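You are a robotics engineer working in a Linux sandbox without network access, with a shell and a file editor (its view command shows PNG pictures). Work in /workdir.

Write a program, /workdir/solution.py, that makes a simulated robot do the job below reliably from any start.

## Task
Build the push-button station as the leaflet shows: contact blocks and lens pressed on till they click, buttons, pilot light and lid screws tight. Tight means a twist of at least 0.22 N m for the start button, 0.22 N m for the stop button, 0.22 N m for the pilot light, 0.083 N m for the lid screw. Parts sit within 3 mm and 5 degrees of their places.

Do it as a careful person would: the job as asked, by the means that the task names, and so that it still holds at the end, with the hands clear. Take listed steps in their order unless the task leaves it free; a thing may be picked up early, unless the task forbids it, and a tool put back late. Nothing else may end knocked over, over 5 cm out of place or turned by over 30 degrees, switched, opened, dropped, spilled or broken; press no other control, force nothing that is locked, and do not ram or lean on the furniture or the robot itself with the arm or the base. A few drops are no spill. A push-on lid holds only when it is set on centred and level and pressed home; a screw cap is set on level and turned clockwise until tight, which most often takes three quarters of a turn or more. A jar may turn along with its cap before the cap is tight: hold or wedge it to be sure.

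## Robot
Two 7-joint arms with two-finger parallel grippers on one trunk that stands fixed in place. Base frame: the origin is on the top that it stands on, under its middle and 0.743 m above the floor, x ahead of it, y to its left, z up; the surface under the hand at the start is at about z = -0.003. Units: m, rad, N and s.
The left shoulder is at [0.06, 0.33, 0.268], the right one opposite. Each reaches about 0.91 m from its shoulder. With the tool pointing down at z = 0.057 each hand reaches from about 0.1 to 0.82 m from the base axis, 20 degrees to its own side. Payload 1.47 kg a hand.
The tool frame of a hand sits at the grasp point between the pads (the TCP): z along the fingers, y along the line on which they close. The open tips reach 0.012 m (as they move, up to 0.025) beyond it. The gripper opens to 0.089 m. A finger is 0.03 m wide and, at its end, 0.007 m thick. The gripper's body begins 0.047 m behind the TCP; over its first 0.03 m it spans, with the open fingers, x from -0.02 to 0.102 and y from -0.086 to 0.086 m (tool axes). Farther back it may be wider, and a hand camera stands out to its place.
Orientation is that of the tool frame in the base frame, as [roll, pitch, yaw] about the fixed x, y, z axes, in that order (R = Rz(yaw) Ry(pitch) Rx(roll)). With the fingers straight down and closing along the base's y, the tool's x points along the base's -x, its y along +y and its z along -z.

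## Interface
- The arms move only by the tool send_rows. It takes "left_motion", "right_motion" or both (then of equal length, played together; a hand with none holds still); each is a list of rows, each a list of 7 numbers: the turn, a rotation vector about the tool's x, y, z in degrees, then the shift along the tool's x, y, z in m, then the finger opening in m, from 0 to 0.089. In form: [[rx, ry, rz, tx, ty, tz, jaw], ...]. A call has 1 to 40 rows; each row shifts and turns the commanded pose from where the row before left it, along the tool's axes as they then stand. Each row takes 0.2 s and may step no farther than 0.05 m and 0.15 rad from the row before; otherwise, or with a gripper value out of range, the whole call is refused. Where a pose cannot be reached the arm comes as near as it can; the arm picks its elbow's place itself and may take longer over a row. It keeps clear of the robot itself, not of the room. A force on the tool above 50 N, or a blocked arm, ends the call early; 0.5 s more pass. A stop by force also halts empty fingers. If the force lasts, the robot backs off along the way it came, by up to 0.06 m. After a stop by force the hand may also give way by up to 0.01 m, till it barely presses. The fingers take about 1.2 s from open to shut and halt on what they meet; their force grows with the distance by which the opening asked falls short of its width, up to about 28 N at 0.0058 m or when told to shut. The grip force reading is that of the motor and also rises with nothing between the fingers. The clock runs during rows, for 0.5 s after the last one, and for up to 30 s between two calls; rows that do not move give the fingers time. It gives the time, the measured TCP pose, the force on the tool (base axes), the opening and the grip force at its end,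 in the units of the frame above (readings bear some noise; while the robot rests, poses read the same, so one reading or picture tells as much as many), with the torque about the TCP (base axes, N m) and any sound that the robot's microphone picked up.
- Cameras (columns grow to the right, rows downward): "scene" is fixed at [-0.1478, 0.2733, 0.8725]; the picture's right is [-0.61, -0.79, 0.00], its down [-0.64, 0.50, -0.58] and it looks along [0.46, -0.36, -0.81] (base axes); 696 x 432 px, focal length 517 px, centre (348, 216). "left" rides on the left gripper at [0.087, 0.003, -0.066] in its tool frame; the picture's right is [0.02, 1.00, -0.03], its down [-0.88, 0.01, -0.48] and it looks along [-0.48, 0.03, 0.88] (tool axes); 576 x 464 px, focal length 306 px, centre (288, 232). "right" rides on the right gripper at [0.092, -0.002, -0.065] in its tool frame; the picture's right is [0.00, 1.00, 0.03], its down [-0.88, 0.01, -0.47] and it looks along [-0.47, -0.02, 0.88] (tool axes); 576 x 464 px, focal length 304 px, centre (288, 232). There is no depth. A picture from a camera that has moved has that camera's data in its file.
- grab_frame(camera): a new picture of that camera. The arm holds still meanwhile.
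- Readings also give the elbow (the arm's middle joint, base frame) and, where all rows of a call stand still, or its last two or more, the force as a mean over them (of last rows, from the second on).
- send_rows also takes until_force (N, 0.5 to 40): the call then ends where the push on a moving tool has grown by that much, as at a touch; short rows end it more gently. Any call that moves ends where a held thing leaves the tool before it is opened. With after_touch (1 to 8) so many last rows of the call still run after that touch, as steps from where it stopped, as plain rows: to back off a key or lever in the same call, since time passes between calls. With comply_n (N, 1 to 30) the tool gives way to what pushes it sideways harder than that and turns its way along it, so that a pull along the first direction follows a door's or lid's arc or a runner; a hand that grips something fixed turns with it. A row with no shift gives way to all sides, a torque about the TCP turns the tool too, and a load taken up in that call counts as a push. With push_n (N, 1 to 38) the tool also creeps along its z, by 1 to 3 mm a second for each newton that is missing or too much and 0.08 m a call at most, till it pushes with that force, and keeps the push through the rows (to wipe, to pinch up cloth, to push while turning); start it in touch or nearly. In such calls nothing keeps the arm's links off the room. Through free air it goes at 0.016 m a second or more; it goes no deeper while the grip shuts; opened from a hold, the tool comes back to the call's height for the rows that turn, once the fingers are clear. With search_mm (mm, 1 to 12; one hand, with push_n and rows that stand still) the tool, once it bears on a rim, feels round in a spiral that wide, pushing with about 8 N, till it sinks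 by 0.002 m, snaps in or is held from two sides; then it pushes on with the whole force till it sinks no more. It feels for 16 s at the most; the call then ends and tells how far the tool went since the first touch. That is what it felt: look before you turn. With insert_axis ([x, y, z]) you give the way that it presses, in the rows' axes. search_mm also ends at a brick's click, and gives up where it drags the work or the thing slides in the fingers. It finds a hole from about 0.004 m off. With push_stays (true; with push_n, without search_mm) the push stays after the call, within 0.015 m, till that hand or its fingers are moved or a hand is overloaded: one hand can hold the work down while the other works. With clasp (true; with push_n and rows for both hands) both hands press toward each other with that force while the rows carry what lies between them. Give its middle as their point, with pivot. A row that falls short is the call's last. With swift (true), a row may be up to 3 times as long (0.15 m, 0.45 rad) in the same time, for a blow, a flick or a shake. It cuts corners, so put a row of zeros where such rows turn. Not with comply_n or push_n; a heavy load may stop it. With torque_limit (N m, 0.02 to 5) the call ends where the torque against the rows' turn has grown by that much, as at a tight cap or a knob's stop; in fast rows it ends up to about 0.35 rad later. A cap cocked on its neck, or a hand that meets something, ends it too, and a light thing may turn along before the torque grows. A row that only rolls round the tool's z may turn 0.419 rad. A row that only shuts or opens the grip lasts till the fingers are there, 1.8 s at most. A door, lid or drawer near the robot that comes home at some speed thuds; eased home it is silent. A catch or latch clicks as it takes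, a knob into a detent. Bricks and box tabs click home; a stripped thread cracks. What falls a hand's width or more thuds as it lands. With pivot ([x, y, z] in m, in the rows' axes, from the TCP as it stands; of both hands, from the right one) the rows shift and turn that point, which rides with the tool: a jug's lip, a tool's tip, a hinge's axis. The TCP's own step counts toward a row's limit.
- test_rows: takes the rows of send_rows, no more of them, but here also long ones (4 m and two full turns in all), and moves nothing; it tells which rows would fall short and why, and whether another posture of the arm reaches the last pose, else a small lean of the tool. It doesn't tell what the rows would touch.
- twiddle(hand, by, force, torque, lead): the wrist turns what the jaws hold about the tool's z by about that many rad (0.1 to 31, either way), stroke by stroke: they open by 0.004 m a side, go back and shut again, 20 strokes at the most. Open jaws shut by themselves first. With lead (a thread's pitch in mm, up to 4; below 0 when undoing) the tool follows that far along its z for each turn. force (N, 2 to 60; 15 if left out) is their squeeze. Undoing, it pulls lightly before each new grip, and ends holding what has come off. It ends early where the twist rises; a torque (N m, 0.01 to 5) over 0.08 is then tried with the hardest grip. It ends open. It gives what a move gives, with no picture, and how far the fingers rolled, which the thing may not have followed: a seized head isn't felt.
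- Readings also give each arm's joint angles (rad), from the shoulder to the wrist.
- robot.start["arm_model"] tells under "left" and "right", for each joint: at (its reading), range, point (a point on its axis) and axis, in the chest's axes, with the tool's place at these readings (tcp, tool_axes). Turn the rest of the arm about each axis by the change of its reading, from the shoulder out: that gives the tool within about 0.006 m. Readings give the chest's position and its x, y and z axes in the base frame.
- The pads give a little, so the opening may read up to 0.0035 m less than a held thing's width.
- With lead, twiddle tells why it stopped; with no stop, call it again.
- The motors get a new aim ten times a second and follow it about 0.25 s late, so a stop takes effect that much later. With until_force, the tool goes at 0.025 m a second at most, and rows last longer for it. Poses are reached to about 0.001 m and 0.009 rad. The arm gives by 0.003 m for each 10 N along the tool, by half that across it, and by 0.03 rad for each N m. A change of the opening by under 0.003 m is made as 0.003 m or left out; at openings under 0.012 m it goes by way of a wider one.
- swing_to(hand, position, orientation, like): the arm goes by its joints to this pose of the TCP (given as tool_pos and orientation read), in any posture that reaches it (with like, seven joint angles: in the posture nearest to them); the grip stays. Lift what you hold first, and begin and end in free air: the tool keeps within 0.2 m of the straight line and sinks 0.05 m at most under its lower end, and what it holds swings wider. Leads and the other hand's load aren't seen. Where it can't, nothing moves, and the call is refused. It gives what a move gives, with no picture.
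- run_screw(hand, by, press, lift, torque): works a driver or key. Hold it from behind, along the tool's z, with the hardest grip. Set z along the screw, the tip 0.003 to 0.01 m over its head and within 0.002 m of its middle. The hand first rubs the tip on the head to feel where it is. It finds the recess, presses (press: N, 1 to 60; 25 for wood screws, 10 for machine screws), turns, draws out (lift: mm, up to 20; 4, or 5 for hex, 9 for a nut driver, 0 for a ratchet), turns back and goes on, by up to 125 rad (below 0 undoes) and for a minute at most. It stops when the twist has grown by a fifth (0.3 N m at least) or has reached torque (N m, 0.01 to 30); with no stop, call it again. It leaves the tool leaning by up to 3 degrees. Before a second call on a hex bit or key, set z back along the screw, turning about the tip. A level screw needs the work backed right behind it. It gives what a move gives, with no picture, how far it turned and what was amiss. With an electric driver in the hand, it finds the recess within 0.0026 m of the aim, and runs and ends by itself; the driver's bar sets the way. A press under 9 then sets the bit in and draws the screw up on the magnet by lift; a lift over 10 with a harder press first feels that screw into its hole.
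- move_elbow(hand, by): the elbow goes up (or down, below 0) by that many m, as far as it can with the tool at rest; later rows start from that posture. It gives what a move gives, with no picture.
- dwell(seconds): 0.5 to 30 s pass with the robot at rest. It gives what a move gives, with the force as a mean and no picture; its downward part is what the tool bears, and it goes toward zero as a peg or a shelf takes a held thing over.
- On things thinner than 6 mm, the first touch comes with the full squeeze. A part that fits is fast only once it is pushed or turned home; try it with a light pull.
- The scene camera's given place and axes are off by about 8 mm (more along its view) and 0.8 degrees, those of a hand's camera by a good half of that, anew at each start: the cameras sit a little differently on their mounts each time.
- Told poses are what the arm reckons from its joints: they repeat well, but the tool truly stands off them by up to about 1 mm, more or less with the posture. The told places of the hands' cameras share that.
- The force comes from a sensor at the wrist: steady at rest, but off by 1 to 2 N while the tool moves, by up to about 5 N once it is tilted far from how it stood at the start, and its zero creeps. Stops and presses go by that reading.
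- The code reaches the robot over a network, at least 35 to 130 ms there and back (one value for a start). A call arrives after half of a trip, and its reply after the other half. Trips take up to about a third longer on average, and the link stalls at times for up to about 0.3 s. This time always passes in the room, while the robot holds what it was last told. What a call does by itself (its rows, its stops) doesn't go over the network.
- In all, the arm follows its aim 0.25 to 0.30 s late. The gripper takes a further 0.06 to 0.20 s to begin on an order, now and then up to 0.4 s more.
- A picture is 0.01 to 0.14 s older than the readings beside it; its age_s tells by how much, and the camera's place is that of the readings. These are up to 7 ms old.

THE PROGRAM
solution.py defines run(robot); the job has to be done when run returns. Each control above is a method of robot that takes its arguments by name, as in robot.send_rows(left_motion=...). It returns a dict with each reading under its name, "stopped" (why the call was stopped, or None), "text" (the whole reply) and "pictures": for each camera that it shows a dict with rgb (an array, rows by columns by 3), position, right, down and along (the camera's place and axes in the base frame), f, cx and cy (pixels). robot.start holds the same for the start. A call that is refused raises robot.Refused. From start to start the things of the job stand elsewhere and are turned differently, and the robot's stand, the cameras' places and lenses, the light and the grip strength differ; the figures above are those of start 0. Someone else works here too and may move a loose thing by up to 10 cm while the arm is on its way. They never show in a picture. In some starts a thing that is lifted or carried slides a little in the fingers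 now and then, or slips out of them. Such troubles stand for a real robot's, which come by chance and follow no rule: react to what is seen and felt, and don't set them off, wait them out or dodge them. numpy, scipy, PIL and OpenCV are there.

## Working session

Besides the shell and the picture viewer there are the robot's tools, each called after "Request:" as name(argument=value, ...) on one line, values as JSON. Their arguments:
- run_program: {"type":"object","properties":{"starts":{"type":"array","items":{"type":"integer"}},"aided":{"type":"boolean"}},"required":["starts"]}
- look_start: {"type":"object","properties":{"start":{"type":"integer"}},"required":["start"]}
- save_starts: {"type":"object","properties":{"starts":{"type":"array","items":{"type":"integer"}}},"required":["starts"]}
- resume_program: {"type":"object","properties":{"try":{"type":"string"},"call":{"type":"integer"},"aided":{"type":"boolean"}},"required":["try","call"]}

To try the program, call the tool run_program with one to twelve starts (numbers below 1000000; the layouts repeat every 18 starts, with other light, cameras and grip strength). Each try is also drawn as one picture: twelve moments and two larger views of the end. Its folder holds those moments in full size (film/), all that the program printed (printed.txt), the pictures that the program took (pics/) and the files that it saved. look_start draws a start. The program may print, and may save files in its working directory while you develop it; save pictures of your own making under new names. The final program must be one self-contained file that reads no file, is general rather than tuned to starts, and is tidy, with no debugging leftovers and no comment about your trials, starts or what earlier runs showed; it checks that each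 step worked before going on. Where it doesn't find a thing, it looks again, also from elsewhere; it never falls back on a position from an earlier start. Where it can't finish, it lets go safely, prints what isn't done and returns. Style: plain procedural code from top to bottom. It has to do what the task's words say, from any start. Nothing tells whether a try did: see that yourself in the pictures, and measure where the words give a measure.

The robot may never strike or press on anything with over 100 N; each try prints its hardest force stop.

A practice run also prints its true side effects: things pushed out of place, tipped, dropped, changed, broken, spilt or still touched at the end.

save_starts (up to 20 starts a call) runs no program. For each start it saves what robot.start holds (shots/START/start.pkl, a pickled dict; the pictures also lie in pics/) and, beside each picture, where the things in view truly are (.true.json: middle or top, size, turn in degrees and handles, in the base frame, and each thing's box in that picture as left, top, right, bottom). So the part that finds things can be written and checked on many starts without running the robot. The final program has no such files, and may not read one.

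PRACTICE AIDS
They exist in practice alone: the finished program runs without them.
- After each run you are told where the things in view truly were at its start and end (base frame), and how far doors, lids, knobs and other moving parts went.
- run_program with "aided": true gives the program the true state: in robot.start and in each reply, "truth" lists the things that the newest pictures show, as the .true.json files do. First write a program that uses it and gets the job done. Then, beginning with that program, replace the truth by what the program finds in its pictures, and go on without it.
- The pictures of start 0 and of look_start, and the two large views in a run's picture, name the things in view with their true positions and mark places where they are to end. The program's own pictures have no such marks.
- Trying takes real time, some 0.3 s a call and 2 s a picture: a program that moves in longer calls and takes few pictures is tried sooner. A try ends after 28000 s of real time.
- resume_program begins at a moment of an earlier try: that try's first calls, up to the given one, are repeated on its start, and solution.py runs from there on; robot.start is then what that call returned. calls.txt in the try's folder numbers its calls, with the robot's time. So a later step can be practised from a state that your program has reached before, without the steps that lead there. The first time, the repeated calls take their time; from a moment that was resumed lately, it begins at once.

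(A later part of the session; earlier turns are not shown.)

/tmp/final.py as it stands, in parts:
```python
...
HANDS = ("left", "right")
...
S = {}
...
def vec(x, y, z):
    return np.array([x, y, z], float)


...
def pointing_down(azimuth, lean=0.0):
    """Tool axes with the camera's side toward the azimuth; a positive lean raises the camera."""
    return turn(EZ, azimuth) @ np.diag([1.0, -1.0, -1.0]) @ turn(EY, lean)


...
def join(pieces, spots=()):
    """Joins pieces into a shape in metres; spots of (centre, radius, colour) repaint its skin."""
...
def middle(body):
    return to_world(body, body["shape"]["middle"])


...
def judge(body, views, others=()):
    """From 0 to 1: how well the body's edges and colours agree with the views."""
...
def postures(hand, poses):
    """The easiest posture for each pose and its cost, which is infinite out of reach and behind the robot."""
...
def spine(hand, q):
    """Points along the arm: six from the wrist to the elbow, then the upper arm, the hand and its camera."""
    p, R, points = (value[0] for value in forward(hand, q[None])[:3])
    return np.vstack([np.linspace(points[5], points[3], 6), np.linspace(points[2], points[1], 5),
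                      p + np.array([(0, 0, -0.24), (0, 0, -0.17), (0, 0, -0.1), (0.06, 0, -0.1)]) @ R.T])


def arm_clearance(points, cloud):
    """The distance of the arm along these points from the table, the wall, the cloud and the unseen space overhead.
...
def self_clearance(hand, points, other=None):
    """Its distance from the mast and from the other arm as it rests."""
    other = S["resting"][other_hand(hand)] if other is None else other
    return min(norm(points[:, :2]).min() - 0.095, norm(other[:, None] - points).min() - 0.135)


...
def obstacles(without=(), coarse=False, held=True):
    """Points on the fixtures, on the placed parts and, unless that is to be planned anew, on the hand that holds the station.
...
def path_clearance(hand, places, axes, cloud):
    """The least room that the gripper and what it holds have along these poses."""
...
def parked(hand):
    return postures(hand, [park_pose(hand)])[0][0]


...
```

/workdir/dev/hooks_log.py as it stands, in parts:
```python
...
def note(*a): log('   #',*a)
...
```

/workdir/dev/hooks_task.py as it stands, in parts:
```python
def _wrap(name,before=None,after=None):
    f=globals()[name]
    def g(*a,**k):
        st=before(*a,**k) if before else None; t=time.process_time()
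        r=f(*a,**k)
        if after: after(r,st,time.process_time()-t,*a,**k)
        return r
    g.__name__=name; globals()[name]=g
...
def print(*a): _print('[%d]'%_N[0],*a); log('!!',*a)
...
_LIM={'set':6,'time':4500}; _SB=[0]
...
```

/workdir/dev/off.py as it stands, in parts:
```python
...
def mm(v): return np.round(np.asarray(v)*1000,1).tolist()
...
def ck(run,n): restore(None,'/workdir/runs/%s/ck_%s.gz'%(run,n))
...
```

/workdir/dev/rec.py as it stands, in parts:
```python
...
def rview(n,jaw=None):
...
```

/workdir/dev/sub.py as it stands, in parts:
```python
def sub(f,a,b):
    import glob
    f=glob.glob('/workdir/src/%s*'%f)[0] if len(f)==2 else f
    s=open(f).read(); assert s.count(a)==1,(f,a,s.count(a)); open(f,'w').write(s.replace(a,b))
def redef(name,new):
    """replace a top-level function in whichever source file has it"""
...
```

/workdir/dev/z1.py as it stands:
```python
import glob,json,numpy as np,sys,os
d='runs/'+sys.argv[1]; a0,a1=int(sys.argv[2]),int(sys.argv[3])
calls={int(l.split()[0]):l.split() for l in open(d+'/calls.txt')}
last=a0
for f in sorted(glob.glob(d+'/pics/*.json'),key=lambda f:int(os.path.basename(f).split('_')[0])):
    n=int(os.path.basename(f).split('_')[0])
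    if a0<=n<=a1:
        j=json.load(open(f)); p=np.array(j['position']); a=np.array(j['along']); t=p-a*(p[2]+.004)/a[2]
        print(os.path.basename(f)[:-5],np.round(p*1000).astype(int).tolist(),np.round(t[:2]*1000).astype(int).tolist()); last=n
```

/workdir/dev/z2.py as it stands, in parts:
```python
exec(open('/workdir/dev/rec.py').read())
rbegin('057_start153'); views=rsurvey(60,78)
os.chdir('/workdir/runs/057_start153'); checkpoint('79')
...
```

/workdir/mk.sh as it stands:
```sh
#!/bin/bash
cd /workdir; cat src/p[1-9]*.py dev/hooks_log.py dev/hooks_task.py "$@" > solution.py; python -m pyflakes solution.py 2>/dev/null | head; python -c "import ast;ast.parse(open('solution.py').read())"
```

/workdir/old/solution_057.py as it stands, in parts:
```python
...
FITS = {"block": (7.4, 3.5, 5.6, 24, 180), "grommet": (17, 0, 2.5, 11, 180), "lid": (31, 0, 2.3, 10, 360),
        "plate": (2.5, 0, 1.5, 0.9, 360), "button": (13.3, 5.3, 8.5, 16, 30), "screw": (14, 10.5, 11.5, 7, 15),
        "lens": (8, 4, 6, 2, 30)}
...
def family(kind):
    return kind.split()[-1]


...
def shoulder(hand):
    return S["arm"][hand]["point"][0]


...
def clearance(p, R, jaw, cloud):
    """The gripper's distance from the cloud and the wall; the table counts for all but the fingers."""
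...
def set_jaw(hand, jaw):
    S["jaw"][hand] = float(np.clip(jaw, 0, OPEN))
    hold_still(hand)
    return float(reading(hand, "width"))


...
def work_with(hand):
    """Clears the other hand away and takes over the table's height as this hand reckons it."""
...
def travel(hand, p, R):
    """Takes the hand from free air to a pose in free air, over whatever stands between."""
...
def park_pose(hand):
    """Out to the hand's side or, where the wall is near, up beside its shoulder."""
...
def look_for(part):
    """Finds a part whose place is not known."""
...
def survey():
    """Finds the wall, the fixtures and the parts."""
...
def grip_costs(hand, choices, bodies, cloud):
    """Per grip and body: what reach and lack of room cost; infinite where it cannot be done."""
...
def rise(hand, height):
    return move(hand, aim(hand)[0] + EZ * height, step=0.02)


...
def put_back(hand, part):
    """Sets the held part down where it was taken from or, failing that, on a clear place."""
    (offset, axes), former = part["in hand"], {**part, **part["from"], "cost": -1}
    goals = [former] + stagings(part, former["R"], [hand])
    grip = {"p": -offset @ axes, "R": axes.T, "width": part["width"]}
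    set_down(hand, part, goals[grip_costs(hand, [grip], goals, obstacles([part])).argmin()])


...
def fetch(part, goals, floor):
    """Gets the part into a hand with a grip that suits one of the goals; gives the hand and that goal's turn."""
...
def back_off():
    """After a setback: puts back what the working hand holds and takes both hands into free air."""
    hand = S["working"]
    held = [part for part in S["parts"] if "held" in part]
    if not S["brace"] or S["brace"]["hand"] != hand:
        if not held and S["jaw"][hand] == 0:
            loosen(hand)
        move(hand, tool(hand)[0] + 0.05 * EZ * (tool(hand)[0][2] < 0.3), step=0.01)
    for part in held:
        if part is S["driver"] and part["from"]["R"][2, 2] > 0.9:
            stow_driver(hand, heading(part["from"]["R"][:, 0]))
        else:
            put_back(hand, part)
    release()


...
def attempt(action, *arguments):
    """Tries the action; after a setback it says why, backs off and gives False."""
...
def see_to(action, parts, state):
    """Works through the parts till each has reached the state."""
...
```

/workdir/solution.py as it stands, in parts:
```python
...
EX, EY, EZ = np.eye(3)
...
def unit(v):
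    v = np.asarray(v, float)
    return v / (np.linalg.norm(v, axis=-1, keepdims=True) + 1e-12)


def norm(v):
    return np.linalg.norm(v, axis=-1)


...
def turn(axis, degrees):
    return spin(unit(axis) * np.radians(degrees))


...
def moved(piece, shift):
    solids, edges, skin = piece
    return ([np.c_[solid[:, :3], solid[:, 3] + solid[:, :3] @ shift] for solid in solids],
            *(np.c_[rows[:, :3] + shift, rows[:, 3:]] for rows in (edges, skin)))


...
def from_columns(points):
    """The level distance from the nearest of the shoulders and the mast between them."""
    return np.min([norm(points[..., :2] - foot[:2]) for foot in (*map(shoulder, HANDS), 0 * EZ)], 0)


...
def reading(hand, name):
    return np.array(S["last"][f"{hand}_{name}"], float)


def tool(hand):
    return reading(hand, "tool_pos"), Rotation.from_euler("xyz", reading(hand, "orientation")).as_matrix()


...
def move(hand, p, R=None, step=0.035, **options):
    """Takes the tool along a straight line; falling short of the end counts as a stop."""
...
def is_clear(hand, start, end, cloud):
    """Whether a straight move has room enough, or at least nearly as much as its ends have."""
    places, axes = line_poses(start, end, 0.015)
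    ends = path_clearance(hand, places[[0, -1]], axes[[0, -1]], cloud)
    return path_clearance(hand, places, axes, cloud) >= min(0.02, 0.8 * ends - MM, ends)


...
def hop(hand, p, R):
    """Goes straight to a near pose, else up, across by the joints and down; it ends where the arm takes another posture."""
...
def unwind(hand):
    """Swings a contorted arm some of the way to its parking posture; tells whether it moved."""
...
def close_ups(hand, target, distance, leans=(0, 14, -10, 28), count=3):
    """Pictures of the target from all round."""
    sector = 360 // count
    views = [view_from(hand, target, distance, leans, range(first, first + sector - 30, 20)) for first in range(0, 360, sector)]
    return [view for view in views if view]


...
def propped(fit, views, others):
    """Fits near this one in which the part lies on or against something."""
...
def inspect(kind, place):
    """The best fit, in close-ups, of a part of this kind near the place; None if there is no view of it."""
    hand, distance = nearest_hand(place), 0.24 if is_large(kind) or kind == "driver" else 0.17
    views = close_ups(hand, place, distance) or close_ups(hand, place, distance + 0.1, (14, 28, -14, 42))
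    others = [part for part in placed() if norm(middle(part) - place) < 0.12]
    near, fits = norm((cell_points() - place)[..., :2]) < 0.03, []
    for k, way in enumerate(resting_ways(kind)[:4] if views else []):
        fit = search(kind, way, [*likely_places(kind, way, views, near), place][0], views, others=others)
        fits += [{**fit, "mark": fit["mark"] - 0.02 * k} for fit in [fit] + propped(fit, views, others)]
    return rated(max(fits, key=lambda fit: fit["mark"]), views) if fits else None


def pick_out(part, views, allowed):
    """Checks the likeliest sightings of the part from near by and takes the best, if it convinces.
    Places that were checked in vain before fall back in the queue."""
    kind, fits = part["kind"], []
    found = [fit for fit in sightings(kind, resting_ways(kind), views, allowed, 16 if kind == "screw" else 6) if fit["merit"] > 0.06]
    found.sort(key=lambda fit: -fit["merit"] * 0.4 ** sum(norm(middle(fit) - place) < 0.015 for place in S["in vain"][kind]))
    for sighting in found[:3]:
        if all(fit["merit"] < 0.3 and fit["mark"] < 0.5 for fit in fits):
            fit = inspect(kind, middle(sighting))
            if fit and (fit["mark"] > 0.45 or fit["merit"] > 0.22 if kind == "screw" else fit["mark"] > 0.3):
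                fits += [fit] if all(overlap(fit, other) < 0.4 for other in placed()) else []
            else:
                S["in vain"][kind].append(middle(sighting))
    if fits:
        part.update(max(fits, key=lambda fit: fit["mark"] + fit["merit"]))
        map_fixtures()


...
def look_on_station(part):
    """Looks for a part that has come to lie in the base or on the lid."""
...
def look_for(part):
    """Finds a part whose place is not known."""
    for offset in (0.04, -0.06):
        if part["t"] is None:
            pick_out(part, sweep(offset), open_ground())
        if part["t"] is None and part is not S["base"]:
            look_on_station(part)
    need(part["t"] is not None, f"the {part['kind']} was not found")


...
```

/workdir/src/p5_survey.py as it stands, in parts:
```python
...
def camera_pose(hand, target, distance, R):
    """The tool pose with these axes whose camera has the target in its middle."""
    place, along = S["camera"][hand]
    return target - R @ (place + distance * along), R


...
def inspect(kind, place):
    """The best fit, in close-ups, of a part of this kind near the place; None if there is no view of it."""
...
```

View /workdir/v/a.png

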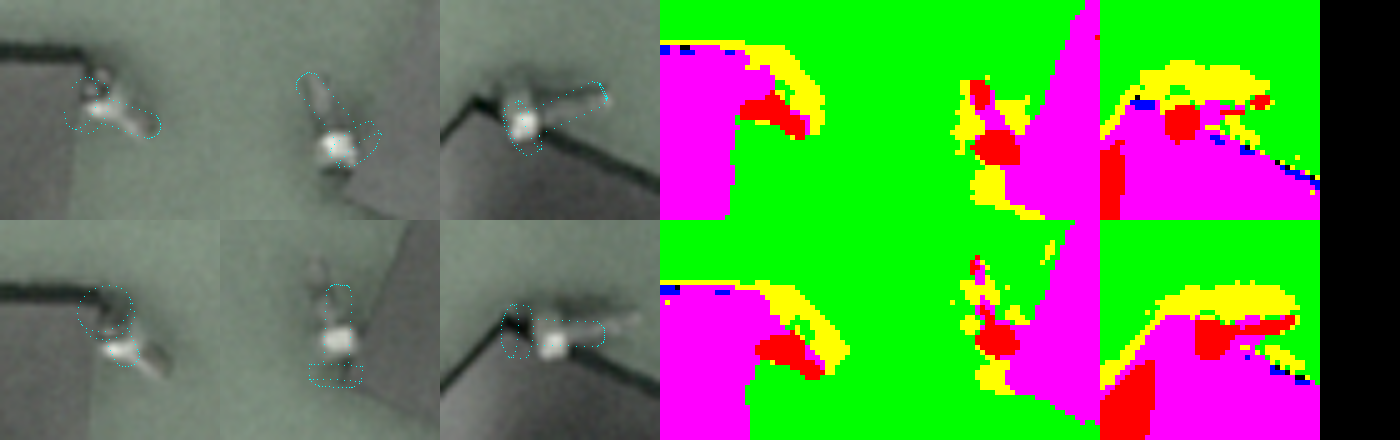

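```bash
cd /workdir && cat > dev/z3.py <<'E'
exec(open('/workdir/dev/rec.py').read())
ck('057_start153',79); S['resting']={s:spine(s,parked(s)) for s in HANDS}
cloud=obstacles(coarse=True)
for target in (vec(.127,-.398,S['table']),vec(-.02,-.303,S['table']),vec(.15,-.33,S['table'])):
  print(mm(target))
  for hand in HANDS:
    for d in (.17,.2,.23,.27):
        ch=[(a,l) for a in range(0,360,20) for l in (0,14,-10,28,42)]
        poses=[camera_pose(hand,target,d,pointing_down(*c)) for c in ch]; q,cost=postures(hand,poses); ok=[]
        for k in np.argsort(cost)[:np.isfinite(cost).sum()]:
            points=spine(hand,q[k])
            if min(path_clearance(hand,*zip(poses[k]),cloud),arm_clearance(points,cloud),self_clearance(hand,points)-0.02)>0.02: ok.append((ch[k],round(float(cost[k]),1)))
        print(' ',hand,d,len(ok),str(ok[:9]).replace(' ',''))
E
cat > dev/z4.py <<'E'
exec(open('/workdir/dev/rec.py').read())
ck('057_start153',79)
for p in S['parts']: p['t']=None
for ns in ((89,94,98),(103,107,112),(1064,1066,1068),(1075,1079,1083),(1149,1153),(1158,1162,1166),(1170,1172,1175),(1204,1206,1208),(1220,1224,1228),(1250,1252,1254),(1296,1300,1304),(1314,1318,1322),(1358,1362,1366),(1466,1470,1474),(1509,1511,1513),(1544,)):
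    vs=[rview(n) for n in ns]; close_ups=lambda *a,**k:vs
    place=np.mean([v['c']-v['C'][:,2]*(v['c'][2]-S['table'])/v['C'][2,2] for v in vs],0)
    f=inspect('screw',place); print(ns[0],mm(middle(f)),round(f['mark'],2),round(f['merit'],2),[round(float(judge(f,[v])),2) for v in vs],flush=True)
E
export OMP_NUM_THREADS=1 OPENBLAS_NUM_THREADS=1; python dev/z4.py > /tmp/z4.txt 2>&1 & python dev/z3.py; wait; cat /tmp/z4.txt
```

```text
[127.0, -398.0, -4.1]
  left 0.17 1 [((200,42),2.1)]
  left 0.2 0 []
  left 0.23 0 []
  left 0.27 0 []
  right 0.17 5 [((200,42),2.1),((220,42),2.2),((180,42),2.3),((100,42),2.9),((120,42),3.2)]
  right 0.2 6 [((200,42),1.7),((220,42),1.7),((180,42),2.0),((80,42),2.3),((100,42),2.5),((120,42),2.8)]
  right 0.23 11 [((220,42),1.3),((200,42),1.4),((200,28),1.4),((300,-10),1.7),((180,42),1.8),((320,-10),1.8),((80,42),2.1),((160,42),2.2),((100,42),2.3)]
  right 0.27 17 [((320,-10),0.7),((300,-10),0.7),((280,-10),0.8),((340,-10),0.8),((220,42),0.8),((200,42),1.1),((0,-10),1.2),((180,42),1.5),((20,-10),1.7)]
[-20.0, -303.0, -4.1]
  left 0.17 0 []
  left 0.2 0 []
  left 0.23 0 []
  left 0.27 0 []
  right 0.17 0 []
  right 0.2 0 []
  right 0.23 0 []
  right 0.27 0 []
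[150.0, -330.0, -4.1]
  left 0.17 2 [((200,42),0.4),((220,42),0.5)]
  left 0.2 1 [((200,42),0.4)]
  left 0.23 3 [((0,-10),0.2),((20,-10),0.2),((340,-10),0.7)]
  left 0.27 3 [((0,-10),0.2),((20,-10),0.2),((40,-10),0.2)]
  right 0.17 6 [((240,42),2.2),((260,42),2.2),((140,42),2.8),((200,42),2.9),((160,42),3.1),((180,42),3.2)]
  right 0.2 7 [((260,42),1.8),((240,42),1.8),((220,42),2.1),((140,42),2.4),((200,42),2.4),((160,42),2.7),((180,42),2.7)]
  right 0.23 8 [((260,42),1.4),((240,42),1.5),((220,42),1.9),((200,42),2.2),((340,-10),2.2),((140,42),2.2),((180,42),2.5),((160,42),2.5)]
  right 0.27 19 [((0,-10),0.8),((340,-10),0.8),((20,-10),0.9),((320,-10),0.9),((260,42),0.9),((40,-10),1.2),((240,42),1.2),((300,-10),1.3),((60,-10),1.6)]
89 [288.2, -344.1, -0.4] 0.13 0.05 [0.11, 0.15, 0.12]
103 [448.0, -491.4, -0.4] 0.11 0.05 [0.08, 0.12, 0.14]
1064 [82.6, 384.3, -0.3] 0.29 0.07 [0.3, 0.33, 0.25]
1075 [286.3, -430.2, -0.2] 0.11 0.04 [0.1, 0.11, 0.13]
1149 [5.2, 262.2, -0.4] 0.19 0.07 [0.05, 0.33]
1158 [283.0, -482.0, -0.4] 0.11 0.04 [0.08, 0.04, 0.21]
1170 [29.1, 399.4, 3.0] 0.11 0.05 [0.3, 0.32, 0.0]
1204 [142.2, 370.6, -0.3] 0.27 0.11 [0.29, 0.22, 0.31]
1220 [237.8, -480.4, -0.3] 0.06 0.02 [0.04, 0.07, 0.08]
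1250 [137.7, 273.2, -0.3] 0.25 0.12 [0.3, 0.1, 0.34]
1296 [287.4, -367.4, -0.4] 0.1 0.04 [0.05, 0.14, 0.1]
1314 [284.3, -476.8, -0.4] 0.08 0.03 [0.1, 0.03, 0.12]
1358 [26.1, -44.4, -0.4] 0.25 0.11 [0.28, 0.24, 0.23]
1466 [237.5, -359.0, -0.3] 0.03 0.01 [0.03, 0.0, 0.05]
1509 [137.6, 273.5, -0.4] 0.23 0.1 [0.23, 0.18, 0.28]
1544 [-26.1, -312.4, -0.4] 0.53 0.17 [0.53]
```

```bash
cd /workdir && python dev/z1.py 057_start156 40 100 | tr -d ' ' | paste - - - ;  python dev/z1.py 057_start156 520 800 | tr -d ' ' | paste - - - ; python - <<'E'
for r,a,b in (('156',500,800),):
    calls=[l.split() for l in open('/workdir/runs/057_start%s/calls.txt'%r)]
    for k in range(a,b,100): print(k,''.join(c[3][1] for c in calls[k:k+100]))
E
```

```text
040_right[514,-267,410][506,-296]	042_right[274,-267,410][295,-287]	049_left[479,138,178][458,17]
051_left[404,124,178][465,17]	054_left[404,-71,178][465,35]	061_right[562,37,184][450,27]
063_right[400,111,183][466,18]	066_right[545,-32,184][451,32]	070_right[162,-298,166][170,-290]
075_right[177,-300,166][170,-290]	080_right[213,-380,166][220,-390]	085_right[176,-415,159][220,-390]
089_right[310,-456,126][219,-390]	094_right[80,-429,166][83,-441]	098_right[72,-446,166][83,-440]
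520_right[373,-19,206][269,52]	522_right[350,-382,156][211,-393]	524_right[210,-382,204][220,-392]
526_right[168,-422,195][221,-391]	528_right[311,-486,156][214,-387]	531_right[321,-405,101][123,-397]
542_right[446,-196,77][310,-267]	549_right[430,-192,281][353,-236]	551_right[296,-168,281][353,-236]
553_right[322,-319,281][353,-237]	556_right[440,-228,142][352,-237]	559_right[301,-166,142][353,-237]
562_right[316,-317,142][352,-236]	572_left[402,-310,147][348,-224]	581_left[273,-99,177][293,22]
587_left[273,-102,196][296,37]	681_right[168,-304,196][169,-289]	683_right[179,-300,195][170,-290]
686_right[165,-285,190][141,-263]	699_right[420,52,166][411,25]	704_right[420,52,184][410,22]
707_right[336,59,144][424,69]	716_right[308,124,174][301,16]	722_right[308,123,194][301,5]
726_right[399,-503,144][326,-450]	735_right[282,3,173][290,110]	741_right[283,0,192][291,124]
747_right[145,-564,98][78,-384]	756_right[460,-208,73][324,-254]	762_right[461,-209,91][286,-267]
765_right[436,-213,160][344,-251]	773_right[315,67,181][279,-39]	785_right[268,-96,202][264,29]
788_right[240,-146,98][110,-286]	798_right[249,168,74][152,59]	
500 rwrwrwerwerwerewwewweereeeeeeewreeeeerweeeeeeeeeeeeeeeeeeeeeeeeeeeeeeeeeeeeeeeeeeeeeeeeweeeeeewwwwww
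600 erwrwereeeeeeewwereeeerwereeeeeeewreeeeerwereeeeeeewreeeeerewweereeeeeewereeeereereeeeeewreeeeeeeeee
700 erwereeeeeewereeeerewwwwereeeeeewreeeeeeeeeeerwereewwereeeeeeeeeeeeeeeeeeeeeeeeeeeeeeeeeeeeeeeeeeeee
```

View /workdir/runs/057_start156/film.png

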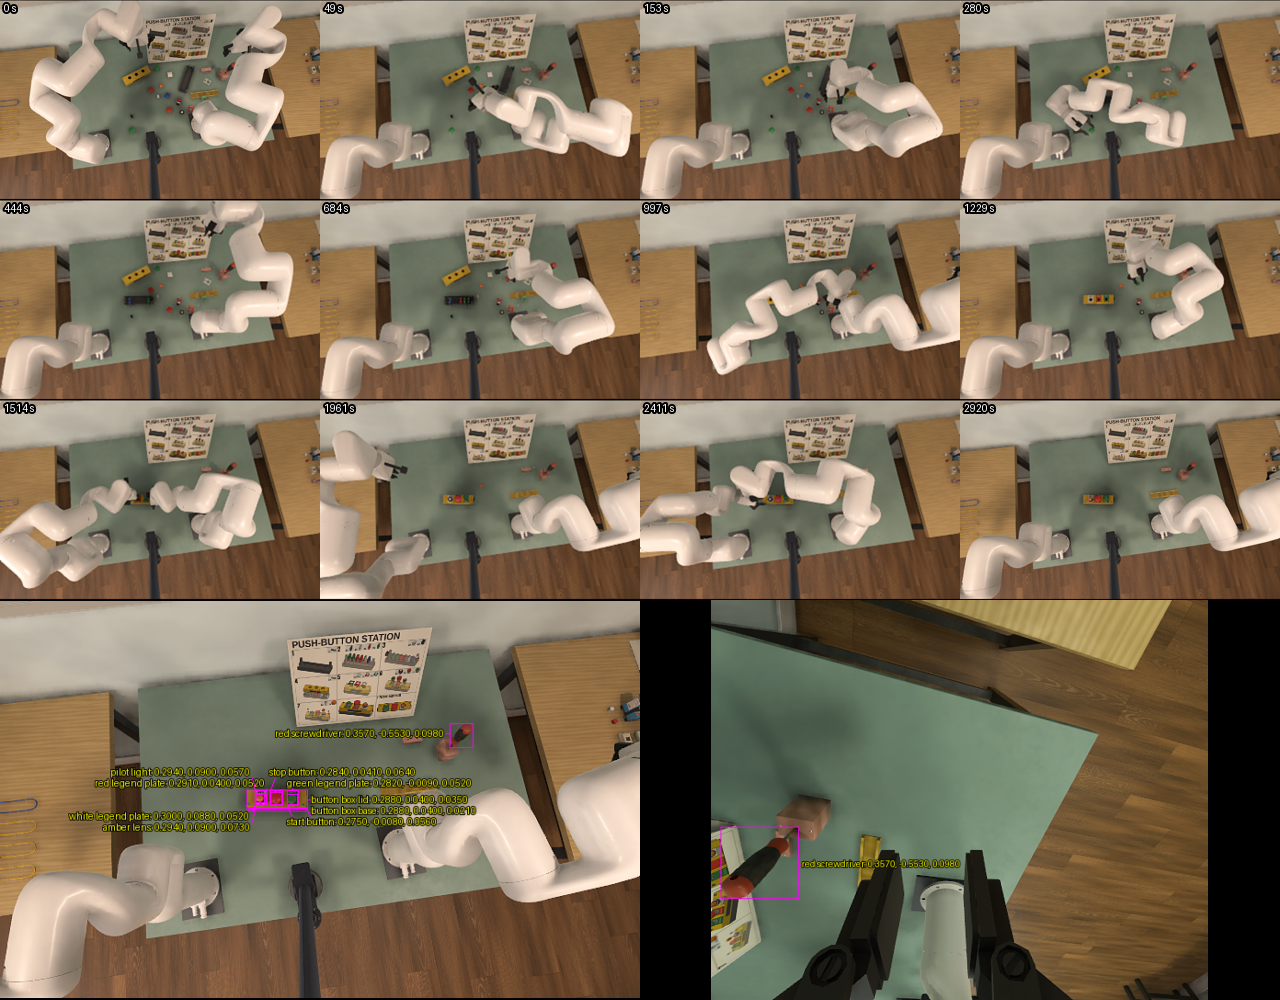

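```bash
cd /workdir && python - <<'E'
exec(open('dev/sub.py').read())
redef('fly','''def edge_away(hand):
    """Takes a hand that the robot itself hems in a step to a side that is open; tells whether it moved."""
    (p, R), cloud = tool(hand), obstacles(coarse=True)
    ends = p + 0.06 * unit([turn(EZ, azimuth)[:, 0] + slope * EZ for slope in (0, 0.7, -0.4) for azimuth in range(-120, 121, 40)])
    for end in ends[np.argsort(np.abs(ends[:, 2] - p[2]) - from_columns(ends) - 0.3 * ends[:, 0])]:
        if is_clear(hand, tool(hand), (end, R), cloud) and path_clearance(hand, [end], [R], cloud) > 0.015:
            if move(hand, end, R, step=0.02)["stopped"] != "out of reach" or norm(tool(hand)[0] - p) > 0.03:
                return True
    return False


def fly(hand, p, R):
    """Gets the hand to the pose by hops, as long as it meets nothing; tells whether it did."""
    for _ in range(6):
        before, q = S["last"], reading(hand, "joint angles")
        if hop(hand, p, R):
            return True
        if S["last"] is before:
            going = unwind(hand)
        elif S["last"]["stopped"] == "out of reach" and np.abs(reading(hand, "joint angles") - q).max() < 0.03:
            going = norm(tool(hand)[0] - p) > 0.1 and (edge_away(hand) or unwind(hand))
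        else:
            going = True
        if not going or "out of reach" not in (S["last"]["stopped"] or "out of reach"):
            break
    return False
''')
sub('p5','''    views = close_ups(hand, place, distance) or close_ups(hand, place, distance + 0.1, (14, 28, -14, 42))
''','''    views = close_ups(hand, place, distance)
    for farther, leans in ((0.01, (42,)), (0.1, (14, 28, -14, 42))):
        views += close_ups(hand, place, distance + farther, leans, 4) if len(views) < 2 else []
''')
sub('p5','''        fits += [{**fit, "mark": fit["mark"] - 0.02 * k} for fit in [fit] + propped(fit, views, others)]''','''        doubt = 0.02 * k + 0.1 * (kind == "screw" and len(views) == 1)
        fits += [{**fit, "mark": fit["mark"] - doubt} for fit in [fit] + propped(fit, views, others)]''')
sub('p5','''    Places that were checked in vain before fall back in the queue."""
    kind, fits = part["kind"], []
''','''    Places that were checked in vain before fall back in the queue; after setbacks, a doubtful screw will do."""
    kind, fits, enough = part["kind"], [], max(0.22 - 0.04 * part.get("setbacks", 0), 0.15)
''')
sub('p5','''fit["merit"] > 0.22 if kind''','''fit["merit"] > enough if kind''')
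sub('p5','''            else:
                S["in vain"][kind].append(middle(sighting))''','''            elif not (fit and kind == "screw" and fit["merit"] > 0.15):
                S["in vain"][kind].append(middle(sighting))''')
sub('p5','''        if part["t"] is None and part is not S["base"]:
            look_on_station(part)''','''        if part["t"] is None and part is not S["base"] and (part["kind"] != "screw" or "from" in part):
            look_on_station(part)''')
E
cat dev/sub.py; cat dry.sh; cat runs/051_start9/solution.py | tail -40
```

```text
def sub(f,a,b):
    import glob
    f=glob.glob('/workdir/src/%s*'%f)[0] if len(f)==2 else f
    s=open(f).read(); assert s.count(a)==1,(f,a,s.count(a)); open(f,'w').write(s.replace(a,b))
def redef(name,new):
    """replace a top-level function in whichever source file has it"""
    import glob,re
    for f in glob.glob('/workdir/src/p*.py'):
        s=open(f).read(); m=re.search(r'^def %s\(.*?(?=^(?:def |# ---|[A-Z_]+ = )|\Z)'%name,s,re.S|re.M)
        if m:
            tail='\n\n' if m.end()<len(s) else ''
            open(f,'w').write(s[:m.start()]+(new.strip('\n')+'\n'+tail if new.strip() else '')+s[m.end():]); return
    raise KeyError(name)
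#!/bin/bash
cd /workdir; export OMP_NUM_THREADS=1 OPENBLAS_NUM_THREADS=1
python dev/dry.py "$1" $3 > dev/a.out 2>&1 & python dev/dry.py "$2" $3 > dev/b.out 2>&1; wait; cat dev/a.out dev/b.out | grep -v '^ *$'| uniq | sed -E 's/ (block|grommet|plate|button)/_\1/g; s/green_block/Gb/g; s/red_block/Rb/g; s/white_block/Wb/g; s/blue_block/Bb/g; s/\.0,/,/g;s/\.0\]/]/g'| cut -c1-520

def _guard(f):
    def g(robot):
        try: f(robot)
        except Exception:
            import traceback; log(traceback.format_exc()); _print('CRASH')
    return g
run=_guard(run)
class _Abort(Exception): pass
_LIM={'set':6,'time':4500}; _SB=[0]
def _chk(*a):
    if time.time()-_T0>_LIM['time']: raise _Abort('time')
    if _SB[0]>=_LIM['set']: raise _Abort('setbacks')
def _cnt(r,*a): _SB[0]+=(not r)
_wrap('attempt',_chk,_cnt); _wrap('snap',lambda *a: time.time()-_T0>_LIM['time']+200 and _chk())
def _tb(r,st,t,h,p):
    note('TRUE',[(x['name'][:12],mm(x['centre']),x['yaw'],x['tilt']) for x in _TR if 'box base' in x['name'] or norm(np.array(x['centre'])-middle(p))<0.008])
_wrap('confirm_seat',after=_tb)

def build():
    survey()
    d=S['driver']
    def slide():
        global grips_from_above
        find_driver(); hand=nearest_hand(d['t']); g=grips_from_above
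        grips_from_above=lambda h,w,a:g(h+0.027,w,a)
        try: take_driver(hand)
        finally: grips_from_above=g
        rise(hand,0.0)
        hold(hand,d,d['in hand'][0]-0.027*EZ,d['in hand'][1])
        p,R=tool(hand); carry_driver(hand,vec(0.3,0,0.27),R)
        need(norm(d["in hand"][0]) < 0.141 * S["scale"] + 0.04, "the screwdriver slid in the fingers")
    def drop():
        find_driver(); hand=nearest_hand(d['t']); take_driver(hand)
        spot=stagings(d,turn(EY,90),[hand])[0]['t']
        travel(hand,vec(*spot[:2],0.24),tool(hand)[1]); set_jaw(hand,0.06); rise(hand,0.05); lose(d,'fell')
    attempt(slide); attempt(drop)
    any(attempt(find_driver) for _ in range(4))
    log('TRUE',truth('screwdriver'))
_LIM.update(set=8,time=2500)
```

```bash
cd /workdir && python - <<'E'
exec(open('dev/sub.py').read())
sub('p7','''        move(hand, tool(hand)[0] + 0.05 * EZ * (tool(hand)[0][2] < 0.3), step=0.01)
''','''        if move(hand, tool(hand)[0] + 0.05 * EZ * (tool(hand)[0][2] < 0.3), step=0.01)["stopped"] == "out of reach":
            edge_away(hand)
''')
E
cat > dev/z5.py <<'E'

_wrap('edge_away',lambda h:note('EDGE'),lambda r,st,t,h:note('EDGED',r))
_wrap('unwind',after=lambda r,st,t,h:note('UNWOUND',r))
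def build():
    survey()
    def get(part):
        look_for(part); k=family(part['kind'])
        hand,_=fetch(part,[{'kind':part['kind'],'shape':part['shape'],'t':vec(.3,0,S['table']+.08),'R':turn(EZ,y),'yaw':y} for y in range(80,440,FITS[k][4])],FITS[k][3])
        part['got']=True; print('GOT',part['kind']); put_back(hand,part)
    near=[p for p in S['parts'] if family(p['kind']) in('screw','plate') and (p['t'] is None or from_columns(middle(p))<0.125)]
    try: see_to(get,sorted(near,key=lambda p:p['kind']!='screw')[:2],'got')
    except RuntimeError as e: print('FAILED',e)
    rng=np.random.default_rng(int(S['scale']*1e6)); t0=time.time(); n=[0,0,0]
    def go():
        for _ in range(300):
            col=shoulder(HANDS[rng.integers(2)]); place=vec(*col[:2],S['table']+0.04)+turn(EZ,rng.uniform(-110,110))[:,0]*rng.uniform(.1,.14); hand=HANDS[rng.integers(2)]
            G=[{'p':np.zeros(3),'R':pointing_down(a,l),'width':.03} for a in rng.uniform(0,360,3) for l in (0,22,42)]
            c=grip_costs(hand,G,[{'t':place,'R':np.eye(3)}],obstacles(coarse=True))[:,0]
            if c.min()<9 and clearance(place,G[c.argmin()]['R'],.04,obstacles())>.012: break
        R=G[c.argmin()]['R']; note('GO',hand,mm(place),round(c.min(),1)); work_with(hand); set_jaw(hand,.034)
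        travel(hand,place+.065*EZ,R); move(hand,place,R,until_force=7); rise(hand,.05)
    while time.time()-t0<420 and time.time()-_T0<1500:
        n[0]+=1; n[1]+=not attempt(go)
        h=S['working']; attempt(park,h)
        if norm(tool(h)[0]-park_pose(h)[0])>.03: n[2]+=1; print('NOT PARKED')
    print('trips',n)
_LIM.update(set=60,time=1900)
E
./mk.sh dev/z5.py
```

```text
(no output)
```

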